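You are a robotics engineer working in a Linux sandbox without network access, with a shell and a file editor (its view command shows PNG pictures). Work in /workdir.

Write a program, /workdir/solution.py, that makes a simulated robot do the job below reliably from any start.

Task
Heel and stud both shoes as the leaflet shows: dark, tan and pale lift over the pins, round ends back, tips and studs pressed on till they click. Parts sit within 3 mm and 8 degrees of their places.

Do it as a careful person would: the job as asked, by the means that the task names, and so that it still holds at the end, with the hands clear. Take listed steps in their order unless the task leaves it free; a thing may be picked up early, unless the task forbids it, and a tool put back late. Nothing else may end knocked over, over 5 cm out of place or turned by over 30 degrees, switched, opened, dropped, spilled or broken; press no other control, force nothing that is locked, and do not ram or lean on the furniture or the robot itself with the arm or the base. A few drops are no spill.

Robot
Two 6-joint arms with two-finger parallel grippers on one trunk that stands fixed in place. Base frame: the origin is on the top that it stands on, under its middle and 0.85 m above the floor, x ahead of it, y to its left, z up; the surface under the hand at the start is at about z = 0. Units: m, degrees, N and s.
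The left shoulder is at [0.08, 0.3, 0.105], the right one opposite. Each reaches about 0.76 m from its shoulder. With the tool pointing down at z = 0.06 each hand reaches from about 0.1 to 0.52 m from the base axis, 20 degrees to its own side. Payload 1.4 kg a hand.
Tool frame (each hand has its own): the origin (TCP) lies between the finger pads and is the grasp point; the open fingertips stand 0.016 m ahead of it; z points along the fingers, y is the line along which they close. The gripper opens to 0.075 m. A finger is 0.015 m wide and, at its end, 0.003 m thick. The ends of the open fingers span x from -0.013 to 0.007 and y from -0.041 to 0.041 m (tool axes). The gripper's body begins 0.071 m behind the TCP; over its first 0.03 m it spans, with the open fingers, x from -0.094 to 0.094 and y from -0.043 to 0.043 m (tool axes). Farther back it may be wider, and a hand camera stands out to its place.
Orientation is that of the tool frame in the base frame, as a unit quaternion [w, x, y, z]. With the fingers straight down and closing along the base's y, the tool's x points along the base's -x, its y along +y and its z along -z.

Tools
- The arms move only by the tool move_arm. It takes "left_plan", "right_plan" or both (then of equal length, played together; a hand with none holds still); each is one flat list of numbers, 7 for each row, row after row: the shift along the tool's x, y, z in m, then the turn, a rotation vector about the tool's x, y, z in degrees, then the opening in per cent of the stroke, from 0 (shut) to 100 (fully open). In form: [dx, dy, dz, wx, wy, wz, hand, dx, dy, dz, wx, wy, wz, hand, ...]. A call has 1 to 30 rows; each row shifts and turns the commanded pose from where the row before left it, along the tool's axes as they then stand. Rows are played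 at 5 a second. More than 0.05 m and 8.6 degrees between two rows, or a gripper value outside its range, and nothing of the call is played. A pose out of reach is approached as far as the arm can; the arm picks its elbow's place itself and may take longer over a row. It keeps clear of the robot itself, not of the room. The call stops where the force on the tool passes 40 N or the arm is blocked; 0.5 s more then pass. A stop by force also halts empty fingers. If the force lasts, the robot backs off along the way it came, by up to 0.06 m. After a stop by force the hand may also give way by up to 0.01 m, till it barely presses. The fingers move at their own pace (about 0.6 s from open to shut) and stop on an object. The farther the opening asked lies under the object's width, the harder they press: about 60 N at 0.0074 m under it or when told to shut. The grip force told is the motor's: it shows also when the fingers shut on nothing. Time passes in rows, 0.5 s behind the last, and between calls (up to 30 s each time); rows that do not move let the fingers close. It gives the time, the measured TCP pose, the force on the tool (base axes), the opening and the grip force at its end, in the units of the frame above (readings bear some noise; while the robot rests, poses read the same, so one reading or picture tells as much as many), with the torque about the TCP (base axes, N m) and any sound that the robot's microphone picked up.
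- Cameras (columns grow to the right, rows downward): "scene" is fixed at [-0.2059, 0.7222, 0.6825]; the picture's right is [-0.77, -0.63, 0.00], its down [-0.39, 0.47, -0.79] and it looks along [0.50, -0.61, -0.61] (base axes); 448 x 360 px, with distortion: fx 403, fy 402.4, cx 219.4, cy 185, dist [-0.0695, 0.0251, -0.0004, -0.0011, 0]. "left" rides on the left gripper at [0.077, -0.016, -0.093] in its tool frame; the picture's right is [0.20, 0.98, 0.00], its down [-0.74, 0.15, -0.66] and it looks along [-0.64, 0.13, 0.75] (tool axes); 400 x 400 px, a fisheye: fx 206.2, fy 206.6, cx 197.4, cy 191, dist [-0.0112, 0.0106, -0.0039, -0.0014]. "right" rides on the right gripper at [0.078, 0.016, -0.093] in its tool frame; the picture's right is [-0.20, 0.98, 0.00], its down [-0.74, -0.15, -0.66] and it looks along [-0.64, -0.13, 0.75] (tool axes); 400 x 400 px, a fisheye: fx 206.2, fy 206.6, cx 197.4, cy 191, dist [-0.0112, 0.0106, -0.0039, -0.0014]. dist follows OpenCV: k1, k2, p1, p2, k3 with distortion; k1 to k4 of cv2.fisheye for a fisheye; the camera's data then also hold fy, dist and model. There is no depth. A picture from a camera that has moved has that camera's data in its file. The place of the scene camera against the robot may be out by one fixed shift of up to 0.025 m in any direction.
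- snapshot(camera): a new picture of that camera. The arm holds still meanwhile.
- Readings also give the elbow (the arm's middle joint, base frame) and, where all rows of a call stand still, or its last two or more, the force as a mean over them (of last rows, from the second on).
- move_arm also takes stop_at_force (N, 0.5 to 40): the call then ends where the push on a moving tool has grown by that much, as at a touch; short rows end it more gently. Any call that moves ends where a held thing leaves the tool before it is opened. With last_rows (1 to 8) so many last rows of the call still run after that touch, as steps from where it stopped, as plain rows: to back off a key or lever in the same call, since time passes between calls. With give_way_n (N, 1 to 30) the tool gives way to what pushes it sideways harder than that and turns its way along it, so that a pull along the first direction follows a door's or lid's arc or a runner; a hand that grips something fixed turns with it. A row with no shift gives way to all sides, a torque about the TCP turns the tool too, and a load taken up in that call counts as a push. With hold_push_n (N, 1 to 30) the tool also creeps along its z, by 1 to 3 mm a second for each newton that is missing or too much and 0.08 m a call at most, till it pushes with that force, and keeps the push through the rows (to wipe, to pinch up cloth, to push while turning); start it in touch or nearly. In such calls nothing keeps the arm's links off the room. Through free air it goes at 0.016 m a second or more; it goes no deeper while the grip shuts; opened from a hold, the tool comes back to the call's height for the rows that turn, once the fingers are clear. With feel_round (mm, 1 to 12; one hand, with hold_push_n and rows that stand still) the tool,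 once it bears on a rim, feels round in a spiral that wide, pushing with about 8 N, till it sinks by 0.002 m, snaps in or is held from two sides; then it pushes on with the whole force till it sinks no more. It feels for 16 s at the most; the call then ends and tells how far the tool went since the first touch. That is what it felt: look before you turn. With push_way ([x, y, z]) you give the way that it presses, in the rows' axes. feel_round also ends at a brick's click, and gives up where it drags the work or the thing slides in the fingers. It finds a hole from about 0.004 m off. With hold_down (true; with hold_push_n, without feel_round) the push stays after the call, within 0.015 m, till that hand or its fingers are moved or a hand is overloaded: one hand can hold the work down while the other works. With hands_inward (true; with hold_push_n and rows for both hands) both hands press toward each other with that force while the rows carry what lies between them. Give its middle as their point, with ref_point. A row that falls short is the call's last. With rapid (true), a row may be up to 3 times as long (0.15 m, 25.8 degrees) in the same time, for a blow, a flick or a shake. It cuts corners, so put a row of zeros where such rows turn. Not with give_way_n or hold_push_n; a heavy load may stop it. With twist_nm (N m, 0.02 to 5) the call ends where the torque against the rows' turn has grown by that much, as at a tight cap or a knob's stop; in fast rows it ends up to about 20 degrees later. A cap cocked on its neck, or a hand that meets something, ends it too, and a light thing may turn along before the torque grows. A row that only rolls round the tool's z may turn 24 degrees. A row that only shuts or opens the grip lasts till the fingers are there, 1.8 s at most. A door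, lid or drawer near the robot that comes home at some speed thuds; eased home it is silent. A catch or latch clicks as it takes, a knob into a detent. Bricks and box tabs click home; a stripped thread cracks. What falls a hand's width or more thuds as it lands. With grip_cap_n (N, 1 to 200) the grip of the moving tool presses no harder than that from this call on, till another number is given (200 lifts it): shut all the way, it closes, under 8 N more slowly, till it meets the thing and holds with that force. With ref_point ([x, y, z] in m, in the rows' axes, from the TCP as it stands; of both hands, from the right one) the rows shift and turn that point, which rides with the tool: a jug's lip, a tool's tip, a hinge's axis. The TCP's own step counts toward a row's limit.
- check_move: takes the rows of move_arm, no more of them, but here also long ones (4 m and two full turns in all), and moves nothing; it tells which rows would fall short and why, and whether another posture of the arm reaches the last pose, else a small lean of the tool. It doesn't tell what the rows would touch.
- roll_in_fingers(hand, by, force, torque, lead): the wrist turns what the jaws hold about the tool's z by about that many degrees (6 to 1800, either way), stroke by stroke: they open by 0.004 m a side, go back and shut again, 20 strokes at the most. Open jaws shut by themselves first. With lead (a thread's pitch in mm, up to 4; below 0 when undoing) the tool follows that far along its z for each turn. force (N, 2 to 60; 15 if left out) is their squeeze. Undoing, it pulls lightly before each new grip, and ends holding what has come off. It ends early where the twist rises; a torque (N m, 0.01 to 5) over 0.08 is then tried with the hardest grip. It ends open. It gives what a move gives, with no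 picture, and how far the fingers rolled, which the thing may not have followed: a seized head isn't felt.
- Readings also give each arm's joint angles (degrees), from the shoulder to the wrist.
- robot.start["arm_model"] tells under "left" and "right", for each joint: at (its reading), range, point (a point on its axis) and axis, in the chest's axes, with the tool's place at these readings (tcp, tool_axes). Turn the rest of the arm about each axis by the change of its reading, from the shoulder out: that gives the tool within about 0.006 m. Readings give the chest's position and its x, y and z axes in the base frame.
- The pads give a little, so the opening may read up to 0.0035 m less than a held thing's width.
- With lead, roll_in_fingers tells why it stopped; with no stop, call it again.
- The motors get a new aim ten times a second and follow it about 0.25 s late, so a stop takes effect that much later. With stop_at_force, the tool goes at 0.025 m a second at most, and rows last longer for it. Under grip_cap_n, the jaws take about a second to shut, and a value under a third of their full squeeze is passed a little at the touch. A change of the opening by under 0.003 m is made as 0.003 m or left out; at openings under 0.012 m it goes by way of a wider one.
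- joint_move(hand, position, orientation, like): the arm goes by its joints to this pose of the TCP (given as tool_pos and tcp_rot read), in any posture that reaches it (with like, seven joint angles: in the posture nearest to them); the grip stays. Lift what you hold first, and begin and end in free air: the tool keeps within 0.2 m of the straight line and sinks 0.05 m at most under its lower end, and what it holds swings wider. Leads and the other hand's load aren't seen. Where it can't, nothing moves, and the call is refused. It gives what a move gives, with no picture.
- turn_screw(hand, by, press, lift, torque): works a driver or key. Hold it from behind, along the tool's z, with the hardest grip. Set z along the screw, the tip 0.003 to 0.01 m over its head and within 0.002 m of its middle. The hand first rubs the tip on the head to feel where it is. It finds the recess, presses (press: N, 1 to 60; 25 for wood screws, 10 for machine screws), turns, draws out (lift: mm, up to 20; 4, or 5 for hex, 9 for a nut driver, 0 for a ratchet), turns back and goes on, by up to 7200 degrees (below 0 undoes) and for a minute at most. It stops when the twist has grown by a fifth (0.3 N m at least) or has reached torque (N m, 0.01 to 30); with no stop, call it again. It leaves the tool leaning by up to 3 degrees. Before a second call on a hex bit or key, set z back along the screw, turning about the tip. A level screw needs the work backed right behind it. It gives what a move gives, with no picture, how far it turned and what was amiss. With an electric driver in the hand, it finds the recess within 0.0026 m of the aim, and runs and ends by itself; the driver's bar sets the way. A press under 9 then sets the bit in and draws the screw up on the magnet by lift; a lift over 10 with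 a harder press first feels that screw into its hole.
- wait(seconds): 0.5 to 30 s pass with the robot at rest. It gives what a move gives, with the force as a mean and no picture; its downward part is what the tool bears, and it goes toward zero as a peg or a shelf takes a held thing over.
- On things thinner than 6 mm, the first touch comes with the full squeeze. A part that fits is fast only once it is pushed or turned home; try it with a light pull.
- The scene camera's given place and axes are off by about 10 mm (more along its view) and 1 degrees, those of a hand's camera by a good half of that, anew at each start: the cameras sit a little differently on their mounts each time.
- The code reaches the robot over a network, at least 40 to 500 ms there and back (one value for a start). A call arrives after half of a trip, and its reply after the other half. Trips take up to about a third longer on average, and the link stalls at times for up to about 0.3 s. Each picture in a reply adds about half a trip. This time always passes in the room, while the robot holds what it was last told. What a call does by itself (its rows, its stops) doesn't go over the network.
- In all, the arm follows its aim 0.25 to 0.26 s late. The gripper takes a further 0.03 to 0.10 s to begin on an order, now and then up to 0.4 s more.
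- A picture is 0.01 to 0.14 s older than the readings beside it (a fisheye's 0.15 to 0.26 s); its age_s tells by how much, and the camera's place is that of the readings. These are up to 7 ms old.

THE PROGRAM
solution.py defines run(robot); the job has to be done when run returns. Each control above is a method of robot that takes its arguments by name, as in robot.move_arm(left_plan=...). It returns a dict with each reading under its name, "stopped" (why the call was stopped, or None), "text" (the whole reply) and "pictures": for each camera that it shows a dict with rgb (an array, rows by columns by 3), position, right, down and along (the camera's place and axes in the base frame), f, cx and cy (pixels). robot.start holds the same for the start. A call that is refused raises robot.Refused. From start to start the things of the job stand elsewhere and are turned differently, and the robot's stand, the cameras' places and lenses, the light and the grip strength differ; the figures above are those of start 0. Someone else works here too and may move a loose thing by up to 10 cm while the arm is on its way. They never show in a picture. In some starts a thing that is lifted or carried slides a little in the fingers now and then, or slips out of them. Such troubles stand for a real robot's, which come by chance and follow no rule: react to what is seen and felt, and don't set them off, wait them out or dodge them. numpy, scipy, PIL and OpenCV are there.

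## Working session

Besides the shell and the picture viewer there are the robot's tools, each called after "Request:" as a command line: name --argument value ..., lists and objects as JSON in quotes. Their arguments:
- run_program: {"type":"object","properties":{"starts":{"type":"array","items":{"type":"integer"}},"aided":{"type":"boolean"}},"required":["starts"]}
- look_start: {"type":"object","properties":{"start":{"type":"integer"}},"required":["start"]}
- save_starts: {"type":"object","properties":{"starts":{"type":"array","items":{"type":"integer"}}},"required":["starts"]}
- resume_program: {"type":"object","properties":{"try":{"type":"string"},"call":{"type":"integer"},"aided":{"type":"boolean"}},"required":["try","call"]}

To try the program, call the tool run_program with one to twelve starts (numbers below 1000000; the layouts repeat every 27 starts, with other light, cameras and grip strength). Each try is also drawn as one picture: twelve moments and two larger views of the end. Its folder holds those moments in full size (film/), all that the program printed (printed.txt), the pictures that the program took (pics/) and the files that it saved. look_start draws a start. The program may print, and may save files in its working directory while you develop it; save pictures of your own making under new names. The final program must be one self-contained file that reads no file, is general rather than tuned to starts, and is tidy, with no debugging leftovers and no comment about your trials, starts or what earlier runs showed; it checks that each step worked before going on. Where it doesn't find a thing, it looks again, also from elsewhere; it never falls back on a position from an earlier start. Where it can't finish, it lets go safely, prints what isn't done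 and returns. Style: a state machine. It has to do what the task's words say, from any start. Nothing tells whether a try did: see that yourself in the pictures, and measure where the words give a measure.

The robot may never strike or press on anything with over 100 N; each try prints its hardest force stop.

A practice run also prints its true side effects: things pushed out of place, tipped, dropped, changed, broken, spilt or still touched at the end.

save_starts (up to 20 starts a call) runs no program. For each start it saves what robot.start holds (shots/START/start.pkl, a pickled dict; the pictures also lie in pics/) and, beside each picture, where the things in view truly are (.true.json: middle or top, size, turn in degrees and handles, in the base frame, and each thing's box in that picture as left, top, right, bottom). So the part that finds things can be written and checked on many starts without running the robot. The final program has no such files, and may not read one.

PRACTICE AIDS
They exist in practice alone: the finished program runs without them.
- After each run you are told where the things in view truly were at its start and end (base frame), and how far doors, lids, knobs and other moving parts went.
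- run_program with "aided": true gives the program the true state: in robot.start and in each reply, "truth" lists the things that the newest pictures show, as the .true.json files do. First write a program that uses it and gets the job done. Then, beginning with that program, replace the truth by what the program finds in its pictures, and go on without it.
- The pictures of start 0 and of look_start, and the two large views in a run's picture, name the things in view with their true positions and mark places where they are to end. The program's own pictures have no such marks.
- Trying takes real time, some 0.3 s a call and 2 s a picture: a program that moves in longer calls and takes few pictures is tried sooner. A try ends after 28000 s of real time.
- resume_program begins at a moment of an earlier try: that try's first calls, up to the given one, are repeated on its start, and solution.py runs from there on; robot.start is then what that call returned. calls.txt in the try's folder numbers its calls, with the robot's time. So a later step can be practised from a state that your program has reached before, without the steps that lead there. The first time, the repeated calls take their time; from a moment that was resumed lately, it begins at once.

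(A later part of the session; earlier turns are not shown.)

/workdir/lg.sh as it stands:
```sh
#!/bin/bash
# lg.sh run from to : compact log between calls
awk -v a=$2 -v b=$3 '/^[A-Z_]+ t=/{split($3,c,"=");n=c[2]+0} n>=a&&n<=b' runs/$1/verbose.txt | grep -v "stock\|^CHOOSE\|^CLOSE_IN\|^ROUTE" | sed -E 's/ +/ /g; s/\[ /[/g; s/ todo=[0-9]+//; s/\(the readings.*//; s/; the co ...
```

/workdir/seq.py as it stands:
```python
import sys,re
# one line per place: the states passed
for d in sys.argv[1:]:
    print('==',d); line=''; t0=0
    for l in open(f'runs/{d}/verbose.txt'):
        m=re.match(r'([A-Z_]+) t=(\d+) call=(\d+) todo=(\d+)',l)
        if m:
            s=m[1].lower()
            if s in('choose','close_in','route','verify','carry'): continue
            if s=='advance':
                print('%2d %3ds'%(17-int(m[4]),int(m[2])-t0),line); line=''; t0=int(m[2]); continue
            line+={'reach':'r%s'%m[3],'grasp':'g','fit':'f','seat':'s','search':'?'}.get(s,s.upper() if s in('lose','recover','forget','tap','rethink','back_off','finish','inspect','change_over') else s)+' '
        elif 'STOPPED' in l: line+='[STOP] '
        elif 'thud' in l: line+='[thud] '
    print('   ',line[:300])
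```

```bash
cd /workdir; cp -r src tmp/src_032; python3 seq.py 032_start115 | cut -c1-520 | tail -9; python3 seq.py 032_start118 | tail -2 | cut -c1-500;  for r in runs/032_*; do echo ${r#runs/032_} $(grep -h "RAISE\|NOPASS\|PARK\|WAY None" $r/verbose.txt | cut -c1-38 | sed -E 's/(PARK|WAY None|NOPASS).*/\1/' | sort | uniq -c | tr '\n' ' '); done
```

```text
 8  70s r282 g turn r307 g f s 
 9 890s CHANGE_OVER calibrate survey r366 g BACK_OFF r378 g BACK_OFF r391 g BACK_OFF r403 g BACK_OFF r415 RETHINK r420 RECOVER r434 g BACK_OFF r446 RETHINK r451 RETHINK r456 BACK_OFF r470 g BACK_OFF r483 g BACK_OFF r495 g turn r517 g BACK_OFF r533 g BACK_OFF r545 RETHINK r551 FORGET r556 g f miss f miss calibrate f s TAP INSPECT r661 g f miss f miss turn r714 g f miss f miss calibrate f miss f miss turn r793 g f miss f miss calibrate f miss f miss turn r873 g f s TAP 
10 148s r915 g turn r943 g turn r964 g f s TAP 
11 126s r1005 BACK_OFF r1021 g turn r1048 g f s TAP 
12 373s r1089 g turn r1117 RETHINK r1122 RETHINK r1127 g turn r1156 RETHINK r1161 g turn r1188 g turn r1211 RETHINK r1216 g f miss turn r1259 g f miss calibrate f s TAP 
13  74s r1326 g turn r1347 g f s 
14  97s r1377 g turn r1398 g f s TAP 
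15  95s r1438 g turn r1459 g f s TAP 
    ? ? ? ? ? ? ? ? ? ? ? ? ? ? ? ? ? CHANGE_OVER calibrate survey ? ? ? ? ? ? ? ? ? ? ? ? ? ? ? ? ? CHANGE_OVER calibrate survey ? ? ? ? ? ? ? ? ? ? ? ? ? ? ? ? ? FINISH 
16 360s r756 BACK_OFF r765 BACK_OFF r774 BACK_OFF ? ? r788 BACK_OFF ? ? r805 BACK_OFF ? ? r822 BACK_OFF ? ? r835 BACK_OFF ? ? r845 BACK_OFF ? ? r858 BACK_OFF ? ? r875 BACK_OFF ? ? r894 g turn r922 g turn r943 g turn r970 g turn r991 g f s TAP 
    FINISH 
start100 2 PARK 1 RAISE stopped in row 13 (right hand 1 RAISE stopped in row 2 (right hand) 2 RAISE stopped in row 4 (right hand)
start104 2 PARK 1 RAISE stopped in row 3 (right hand)
start110 2 PARK 3 RAISE stopped in row 4 (right hand)
start114 2 PARK 3 RAISE stopped in row 4 (right hand)
start115 7 PARK 1 RAISE fell short 4 WAY None
start118 2 PARK 1 RAISE stopped in row 4 (right hand)
start83 20 NOPASS 3 PARK 3 RAISE stopped in row 4 (right hand) 1 WAY None
start84 3 PARK 1 RAISE fell short
start85 2 PARK
start91 2 PARK
start95 2 PARK 3 RAISE stopped in row 4 (right hand)
start99 2 PARK
```

```bash
cd /workdir && ls && wc -l src/*.py && python3 seq.py 032_start115 && ./lg.sh 032_start115 355 420 170
```

```text
__pycache__
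build.sh
calls.py
dev
last.sh
lg.sh
mk.sh
mode.sh
pics
runs
seq.py
sheet.py
shots
solution.py
src
start0
summ.py
tmp
up.py
   102 src/a_geometry.py
   100 src/b_chain.py
   136 src/c_view.py
   161 src/d_shapes.py
   105 src/e_align.py
   111 src/f_belief.py
   214 src/g_find.py
   217 src/h_arm.py
   345 src/i_bench.py
   576 src/j_work.py
   447 src/k_job.py
  2514 total
== 032_start115
 1  83s calibrate survey r29 g f s 
 2  74s r63 g turn r85 g f s 
 3  41s r110 g f s 
 4  52s r141 g f s 
 5  35s r174 g f s 
 6  67s r202 g turn r223 g f s 
 7  50s r248 g f s 
 8  70s r282 g turn r307 g f s 
 9 890s CHANGE_OVER calibrate survey r366 g BACK_OFF r378 g BACK_OFF r391 g BACK_OFF r403 g BACK_OFF r415 RETHINK r420 RECOVER r434 g BACK_OFF r446 RETHINK r451 RETHINK r456 BACK_OFF r470 g BACK_OFF r483 g BACK_OFF r495 g turn r517 g BACK_OFF r533 g BACK_OFF r545 RETHINK r551 FORGET r556 g f miss f miss calibrate f s TAP INSPECT r661 g f miss f miss turn r714 g f miss f miss calibrate f miss f miss turn r793 g f miss f miss calibrate f miss f miss turn r873 g f s TAP 
10 148s r915 g turn r943 g turn r964 g f s TAP 
11 126s r1005 BACK_OFF r1021 g turn r1048 g f s TAP 
12 373s r1089 g turn r1117 RETHINK r1122 RETHINK r1127 g turn r1156 RETHINK r1161 g turn r1188 g turn r1211 RETHINK r1216 g f miss turn r1259 g f miss calibrate f s TAP 
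13  74s r1326 g turn r1347 g f s 
14  97s r1377 g turn r1398 g f s TAP 
15  95s r1438 g turn r1459 g f s TAP 
    ? ? ? ? ? ? ? ? ? ? ? ? ? ? ? ? ? CHANGE_OVER calibrate survey ? ? ? ? ? ? ? ? ? ? ? ? ? ? ? ? ? CHANGE_OVER calibrate survey ? ? ? ? ? ? ? ? ? ? ? ? ? ? ? ? ? FINISH 
REACH t=519 call=366
 plan stud [367.4 -198.4 11.5] 0:378/35
 locate True o36 #371 [365.8 -199.8 9.9] off [6.1 4.1 56.5] | err [-2.3 3. -1.6] tilt 0/0
 locate True o36 #373 [365.2 -200.2 12.7] off [3.1 1.2 15.2] | err [-5.2 2.4 1.2] tilt 0/0
 settle 12.7 -> 11.6 board 32
 locate True o36 #375 [365.5 -200.3 11.7] off [0. 0.4 -0.1] | err [-4.5 2.5 0.2] tilt 0/0
GRASP t=533 call=375
BACK_OFF t=537 call=377
REACH t=538 call=378
 plan stud [255.7 -241.2 19.5] 1:354/35
 plan stud [255.7 -241.2 19.5] 2:342/35
 locate True o36 #384 [257.5 -240.4 21.2] off [-4.2 -0.9 52.6] | err [-1.4 5.2 1.7] tilt 0/0
 locate True o29 #386 [256.9 -239.8 22.6] off [0.8 -0.2 16.6] | err [-2.6 5.8 3.2] tilt 0/0
 settle 22.6 -> 19.8 board -78
 locate True o33 #388 [258.1 -240.4 20. ] off [0. -0.2 -1.4] | err [-1.2 5.7 0.6] tilt 0/0
GRASP t=551 call=388
BACK_OFF t=554 call=390
REACH t=555 call=391
 plan stud [250.6 -347.2 19.5] 1:318/35
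 locate True o33 #396 [254. -340.9 17.5] off [-6.4 -7.9 56.2] | err [0.9 7.9 -1.9] tilt 0/0
 locate True o34 #398 [253.4 -339.6 20. ] off [0.3 -0.6 14.2] | err [0. 9.3 0.7] tilt 0/0
 settle 20.0 -> 19.6 board -32
 locate True o34 #400 [253.4 -339.4 19.8] off [0.1 0.4 -1.2] | err [-0.5 10.2 0.5] tilt 0/0
GRASP t=566 call=400
BACK_OFF t=569 call=402
REACH t=571 call=403
 plan stud [256.6 -283.3 19.5] 1:342/35
 locate True o34 #408 [254. -288.9 20. ] off [2.8 8.1 53.4] | err [-3.2 7.1 0.7] tilt 0/0
 locate True o30 #410 [253.8 -288.7 20.4] off [0.1 0.7 18. ] | err [-3.6 7.3 1. ] tilt 0/0
 settle 20.4 -> 19.6 board -76
 locate True o34 #412 [254.5 -288.9 19.7] off [0.1 -0.6 -0.9] | err [-3. 7.2 0.4] tilt 0/0
GRASP t=583 call=412
BACK_OFF t=586 call=414
REACH t=588 call=415
 plan stud [258.1 -240.4 20. ] 1:402/35
 locate True o30 #420 [261. -245. 20.2] off [-5.9 4.8 54.4] | err [-6.1 -0.1 2.7] tilt 42/41
RETHINK t=594 call=420
REACH t=594 call=420
 plan stud [175.2 -160.4 11.5] 2:378/35
 locate True o33 #426 [177.1 -161.3 13.2] off [-2.9 1. 52.9] | err [-1.5 -1. 1.8] tilt 0/0
```

```bash
cd /workdir && cat src/k_job.py
```

```text
# ---------------------------------------------------------------------------- the job

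class Job:
    """The state machine.  Each state is a method that returns the next one.

    At first, and for each arm:  calibrate > survey
    For each place:              choose > reach > close_in > grasp > route > carry > fit > seat > verify > advance
    A part that lies wrongly:    route > turn > choose
    A check that fails:          search, rethink, forget, back_off, miss, tap, lose, inspect
    A move that is stopped:      recover
    """
    JACK_VIEWS = [([250, 120, 215], -60, 35), ([215, 170, 188], -100, 27), ([205, 70, 212], -15, 34),
                  ([300, 150, 215], -70, 35), ([180, 120, 215], -50, 30)]
    TABLE_VIEWS = [([385, 290, 140], 0, 3), ([290, 300, 145], 50, 3), ([230, 370, 145], 18, 2),
                   ([230, 215, 145], -26, 2), ([190, 410, 125], -20, -3), ([190, 240, 125], 18, -1),
                   ([270, 260, 125], -86, 3), ([400, 230, 165], -40, 10), ([390, 440, 145], 23, 12),
                   ([270, 470, 130], 64, -1), ([170, 470, 145], 57, 3)]
    MISSES = np.array([(0, 0), (0, 0), (0, 0), (1, 0), (0, 0), (0, 0),
                       (-1, 0), (0, 1), (0, 0), (0, -1), (1, 0), (-1, 0)])
    MOST_TRIES, MOST_STOPS, MOST_TIME = 30, 10, 3600

    def __init__(self, robot):
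        self.jack = Jack()
        self.todo = self.jack.places()
        self.benches = {side: Bench(Arm(robot, side), self.jack) for side in ('left', 'right')}
        self.side, self.work = 'left', HeelWork(self.benches['left'])
        self.grip, self.doubts = None, []
        self.stop, self.unsure = None, True
        self.tries = self.searches = self.misses = self.taps = self.clicks = self.stops = 0

    @property
    def arm(self):
        return self.work.arm

    @property
    def bench(self):
        return self.work.bench

    @property
    def shape(self):
        return self.todo[0][0]

    @property
    def fast(self):
        """Whether the part at the next place has clicked, or needs no click."""
        return self.arm.clicks > self.clicks or self.shape not in (TIP, STUD)

    def run(self):
        """Step through the states.  A stopped or refused move leads to `recover`, too many of them to the end."""
        state = self.calibrate
        while state:
            try:
                state = state()
            except (Stopped, self.arm.robot.Refused, ValueError) as stop:
                self.stop = stop if isinstance(stop, Stopped) else Stopped('refused')
                self.stops += 1 if self.stop.struck else 0.4
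                spare = self.MOST_STOPS + 5 - self.stops
                state = self.recover if spare > 2 else self.finish if spare > 0 else None
        self.report()

    def calibrate(self):
        """Find the jack, and with it how the arm and its camera differ from their readings."""
        if not self.sight_jack():
            return self.finish
        return self.survey if self.work.held is None else self.route

    def sight_jack(self):
        """Look at the jack from several sides.  True if at least two pictures agree on it."""
        work, arm, good = self.work, self.arm, 0
        if self.bench.to_jack is None:
            work.sight(None, Fingers(arm.opening), arm.look(), 0.5)
        else:
            arm.belief.doubt()
        for view_pose in 2 * self.JACK_VIEWS:
            if not self.bench.travel(work.pose(*view_pose), load=work.load()):
                continue
            view = arm.look()
            if good and work.see_jack(view):
                good += 1
            elif good < 2 and work.find_jack(view):
                good = 1
            else:
                continue
            self.bench.ground.add(view)
            if good == 3:
                break
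        self.unsure = good < 2
        if not self.unsure:
            self.bench.mark_known()
        return not self.unsure

    def survey(self):
        """Map the arm's side of the table and list the loose parts there."""
        self.work.part = None
        for view_pose in self.TABLE_VIEWS[3::-1]:
            self.take_stock(self.work.pose(*view_pose))
        return self.choose

    def inspect(self):
        """A part has got away: see whether it is in its place after all, or lies on the shoes."""
        work = self.work
        if not self.sight_jack():
            return self.finish
        poses, level = work.shoe_views()
        work.levels.add(level)
        for T in poses:
            if not self.bench.travel(T, Hand.STROKE):
                continue
            view = self.arm.look()
            work.see_jack(view)
            if T is poses[0] and work.in_place(view):
                return self.judge(True)
            work.take_stock(view)
            for part in work.askew(view):
                self.bench.enter(part)
        if self.arm.clicks > self.clicks:
            return self.judge(False)
        return self.choose if any(part.on_shoe for part in self.bench.parts) else self.survey

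    def take_stock(self, T):
        """List what shows from a pose, or from as near to it as there is room."""
        poses = [shifted(T, [0, self.work.sign * out, up])
                 for out, up in ((0, 0), (15, 0), (30, 5), (45, 10), (60, 10), (0, 20), (-30, 10))]
        lacks = [np.inf if q is None else max(10 - self.bench.gaps(q, Hand.STROKE).min(), 0)
                 for q in map(self.arm.belief.joints, poses)]
        if min(lacks) > 12 or not self.bench.travel(poses[np.argmin(lacks)], Hand.STROKE):
            return
        view = self.arm.look()
        self.bench.ground.add(view)
        self.bench.ground.rebuild(self.bench.parts)
        self.work.take_stock(view)
        self.bench.ground.rebuild(self.bench.parts)

    def search(self):
        """No part for the next place is known: look from elsewhere, and at last with the other arm."""
        views = self.TABLE_VIEWS + self.JACK_VIEWS
        rounds, view = divmod(self.searches, len(views) + 1)
        self.searches += 1
        if view < len(views):
            self.take_stock(self.work.pose(*views[view]))
        elif rounds < 2:
            self.side = 'left' if self.side == 'right' else 'right'
        else:
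            return self.finish
        return self.choose

    def change_over(self):
        """Go on with the other arm, or with the other kind of part."""
        if self.side != self.arm.side:
            self.bench.park()
        self.work = (StudWork if self.shape is STUD else HeelWork)(self.benches[self.side])
        self.clicks, self.unsure = self.arm.clicks, True
        return self.calibrate

    def choose(self):
        """Pick the part for the next place that is easiest to take."""
        work = self.work
        work.part = None
        if self.tries >= self.MOST_TRIES or self.stops >= self.MOST_STOPS or self.arm.clock > self.MOST_TIME:
            return self.finish
        if self.side != self.arm.side or self.shape not in work.SHAPES:
            return self.change_over
        if self.unsure:
            return self.calibrate
        work.prepare(*self.todo[0])
        ranked = []
        for part in self.bench.parts:
            if part.shape is self.shape and part.plain and part.low and part.failures < 3 + self.searches / 2:
                doubt = 40 * part.failures + 60 * (part.seen < 2) - 200 * part.on_shoe
                ranked += [(cost + doubt, part) for cost, _ in islice(work.plan(part, False), 1)]
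        if not ranked:
            return self.search
        work.part = min(ranked, key=lambda pair: pair[0])[1]
        return self.reach

    def reach(self):
        """Settle on a grip, go over the part and look whether it is still as known."""
        work, arm, part = self.work, self.arm, self.work.part
        self.grip, self.tries = None, self.tries + 1
        inward = unit((arm.chain.base - part.middle) * [1, 1, 0])
        for _, grip in islice(work.plan(part), 30):
            T, held = work.grip_pose(part, grip)
            if arm.allows([shifted(T, 55 * UP), T, shifted(T, 4 * inward - 6 * UP)]):
                self.grip = grip
                break
        if self.grip is None:
            part.failures += 2
            return self.choose
        if not self.bench.travel(shifted(T, 55 * UP), work.opening(part.shape, held)):
            return self.back_off
        view = arm.look()
        work.take_stock(view)
        work.track(part)
        if not work.find(part, view):
            return self.forget
        self.bench.enter(part)
        return self.close_in if self.grip_suits(held) else self.rethink

    def grip_suits(self, planned):
        """Whether the grip still fits the part.  One that keeps looking different is taken as it lies."""
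        work, part = self.work, self.work.part
        T, held = work.grip_pose(part, self.grip)
        alike = angle((inv(T) @ part.T)[:3, 2], planned[:3, 2]) < 20 and angle(held[:3, 2], planned[:3, 2]) < 9
        return (alike or part.failures > 3) and work.grip_cost(part, self.grip) < work.HARD

    def rethink(self):
        """The part lies otherwise than was thought."""
        self.work.part.failures += 0.7
        return self.choose

    def forget(self):
        """The part is not where it was: drop it from the list."""
        self.bench.parts = [part for part in self.bench.parts if part is not self.work.part]
        return self.choose

    def close_in(self):
        """Come down on the part in steps, correcting by a picture after each."""
        work, arm, part = self.work, self.arm, self.work.part
        planned = work.grip_pose(part, self.grip)[1]
        aside = work.way_in(part, self.grip)
        for height, pace in ((18, 10), (0, 4), (0, 2), (0, 2), (0, 2)):
            if pace == 4 and aside.any():
                arm.steer(shifted(work.grip_pose(part, self.grip)[0], aside), pace)
            T = shifted(work.grip_pose(part, self.grip)[0], height * UP + aside * (height > 0))
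            arm.steer(T, pace)
            if length((arm.tool - T)[:3, 3]) > 9:
                return self.back_off
            found = work.find(part, arm.look())
            if height and not found:
                return self.back_off
            if not self.grip_suits(planned):
                arm.rise(30)
                return self.rethink
            if height:
                work.settle(part)
            off = difference(arm.tool, work.grip_pose(part, self.grip)[0])
            if not height and (not found or -2 < off[2] < 1 and length(off[:2]) < 2):
                break
        slack = min(part.failures / 2, 2)
        near = length(off[:2]) < 3 + slack + length(aside) / 5 and -4 < off[2] < work.leeway(part) + slack
        return self.grasp if near else self.back_off

    def back_off(self):
        """This grip does not work: something is in the hand's way, or the fingers shut on nothing."""
        part = self.work.part
        part.failures += 1
        part.bad_grips.append(self.grip)
        if length(self.arm.tool[:3, 3] - part.middle) < 45:
            self.arm.rise(30)
        return self.choose

    def grasp(self):
        """Shut the fingers, lift the part and check that it came along."""
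        work, arm, part = self.work, self.arm, self.work.part
        held = inv(arm.tool) @ part.T
        work.held = pose(work.grip_pose(part, self.grip)[1][:3, :3], held[:3, 3])
        work.held[1, 3] -= apply(work.held, part.shape.middle)[1]
        work.tracked = None
        arm.fingers(0, grip_cap_n=work.SQUEEZE)
        if not work.grips_part():
            arm.fingers(work.opening(part.shape, work.held))
            work.held, part.evidence, part.ceiling = None, 0, part.T[2, 3] - 2
            return self.back_off
        self.bench.strike(part)
        arm.rise(30, 8)
        return self.route

    def route(self):
        """Decide, from how the part sits in the fingers, whether it can be fitted so."""
        work = self.work
        if not work.measure(self.arm.look()):
            return self.lose
        if self.stops >= self.MOST_STOPS:
            return self.turn
        if self.unsure:
            return self.calibrate
        return self.carry if work.ready(work.held) else self.turn

    def turn(self):
        """Lay the part down so that the next grip is a better one."""
        work, arm, part = self.work, self.arm, self.work.part
        for _, T, settled in work.ways_down(part, work.held)[:10] + [(0, part.T @ inv(work.held), part.T)]:
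            over = shifted(T, 25 * UP)
            if (settled is part.T or arm.allows([over, T])) and self.bench.travel(over, load=work.load()):
                break
        else:
            raise Stopped('no way to lay the part down')
        if not work.measure(arm.look()):
            return self.lose
        arm.steer(shifted(T, UP * (work.bottom(part.shape, settled) - work.bottom(part.shape, T @ work.held) - 2)), 4)
        settled = shifted(settled, (arm.tool @ work.held - settled)[:3, 3] * [1, 1, 0])
        arm.fingers(work.opening(part.shape, work.held))
        work.lay(part, settled)
        arm.rise(30, 10)
        work.track(part)
        work.locate(part, arm.look())
        return self.choose

    def carry(self):
        """Bring the part over its place, and check that it still sits well in the fingers."""
        work = self.work
        if not self.bench.travel(work.hover(16) @ inv(work.held), load=work.load()):
            self.tries += 1
            return self.turn
        self.taps, self.clicks = 0, self.arm.clicks
        return self.fit if work.check() else self.route

    def fit(self):
        """Get the part onto its pins or into its hole, aiming a little differently after a miss."""
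        work, arm = self.work, self.arm
        went_on = work.thread(self.MISSES[self.misses % len(self.MISSES)] * work.MISS)
        if not work.grips_part():
            return self.lose
        return self.seat if went_on or arm.clicks > self.clicks else self.miss

    def miss(self):
        """The part has not gone on: lift it for another try, or for another grip."""
        work, arm = self.work, self.arm
        self.misses += 1
        arm.rise(max((work.hover(14) - arm.tool @ work.held)[2, 3], 0), 6)
        arm.anchor()
        if not work.measure(arm.look()):
            return self.lose
        if self.misses % 4 == 0 or not work.ready(work.held, 3):
            return self.turn
        return self.calibrate if self.misses % 4 == 2 else self.fit

    def seat(self):
        """Press a tip or stud home, and let go."""
        work, arm = self.work, self.arm
        if not self.fast:
            arm.press(work.held[:3, 3], 27)
        if not self.fast and self.shape is TIP and self.misses < 6:
            return self.miss
        arm.fingers(work.width(self.shape, work.held) + 9)
        work.held = None
        arm.rise(25, 8)
        arm.anchor()
        return self.verify

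    def verify(self):
        """Check by a picture that the part is in its place, and by its click that it is fast."""
        work, arm = self.work, self.arm
        if length((arm.tool - work.target)[:3, 3]) > 90:
            return self.inspect
        view = arm.look()
        work.see_jack(view)
        return self.judge(True) if work.in_place(view) else self.inspect

    def judge(self, there):
        """The state that follows when the part has been seen in its place, or only been heard."""
        if not self.fast and self.taps < 3:
            return self.tap
        if not (there and self.fast):
            self.doubts.append(self.name(self.todo[0]))
        return self.advance

    def tap(self):
        """Press on the part with the shut fingertips."""
        work, arm = self.work, self.arm
        self.taps += 1
        top, heading, lean = work.tap_pose()
        at = Hand.CORNERS[0] - X
        arm.steer(tool_pose(top + 16 * UP, heading, lean, at), 10)
        arm.anchor()
        if apply(arm.tool, at)[2] < top[2] + 5:
            arm.rise(20)
            return self.verify
        arm.fingers(0)
        work.see_jack(arm.look())
        arm.steer(tool_pose(work.tap_pose()[0] - 3 * UP, heading, lean, at), 3)
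        arm.press(at, 28 + 2 * self.taps)
        arm.rise(28, 8, 30)
        return self.verify

    def advance(self):
        """Go on to the next place: the left arm has the heels, the right one the studs."""
        self.jack.fitted.append(self.todo.pop(0))
        self.tries = self.searches = self.misses = self.stops = self.taps = 0
        for part in self.bench.parts:
            part.failures /= 2
        self.clicks, self.work.part = self.arm.clicks, None
        if not self.todo:
            return self.finish
        self.side = 'right' if self.shape is STUD else 'left'
        return self.choose

    def lose(self):
        """The part has left the fingers.  Near its place it may have gone in all the same."""
        work, arm = self.work, self.arm
        opening, work.held = work.width(self.shape, work.held) + 9, None
        arm.fingers(opening)
        arm.rise(20, 8)
        return self.verify

    def recover(self):
        """A move was stopped: get clear, and go on from what the fingers hold."""
        work, arm = self.work, self.arm
        if self.stop.struck:
            self.unsure = True
            arm.retreat(40)
        arm.anchor()
        if self.stop.short:
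            self.bench.park(work.load())
        if work.held is not None:
            return self.route if work.grips_part() else self.lose
        if self.stops >= self.MOST_STOPS or not self.todo:
            return self.finish
        if work.part in self.bench.parts:
            work.part.failures += 1
            work.part.bad_grips += [self.grip] * (self.grip is not None)
        elif work.part is not None:
            return self.verify
        return self.choose

    def finish(self):
        """Set a part that is still held down on what is under it, and take the hand clear."""
        work, arm = self.work, self.arm
        if work.held is not None:
            T, opening = arm.tool @ work.held, work.opening(self.shape, work.held)
            under = T[:3, 3] - np.outer(np.arange(T[2, 3] - 12), UP)
            room = np.r_[self.bench.distance(under) < 5, True].argmax()
            work.held = None
            with suppress(Stopped):
                arm.rise(-room, 8)
            arm.fingers(opening)
            arm.rise(40)
        self.bench.park()

    @staticmethod
    def name(item):
        shape, place = item
        return f"{shape.name} on the {'left' if place[1, 3] > 0 else 'right'} shoe"

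    def report(self):
        if self.doubts:
            print('Not confirmed:', ', '.join(self.doubts))
        if self.todo:
            print('Not done:', ', '.join(self.name(item) for item in self.todo))
        if not self.todo and not self.doubts:
            print('Both shoes are heeled and studded.')


def run(robot):
    Job(robot).run()
```

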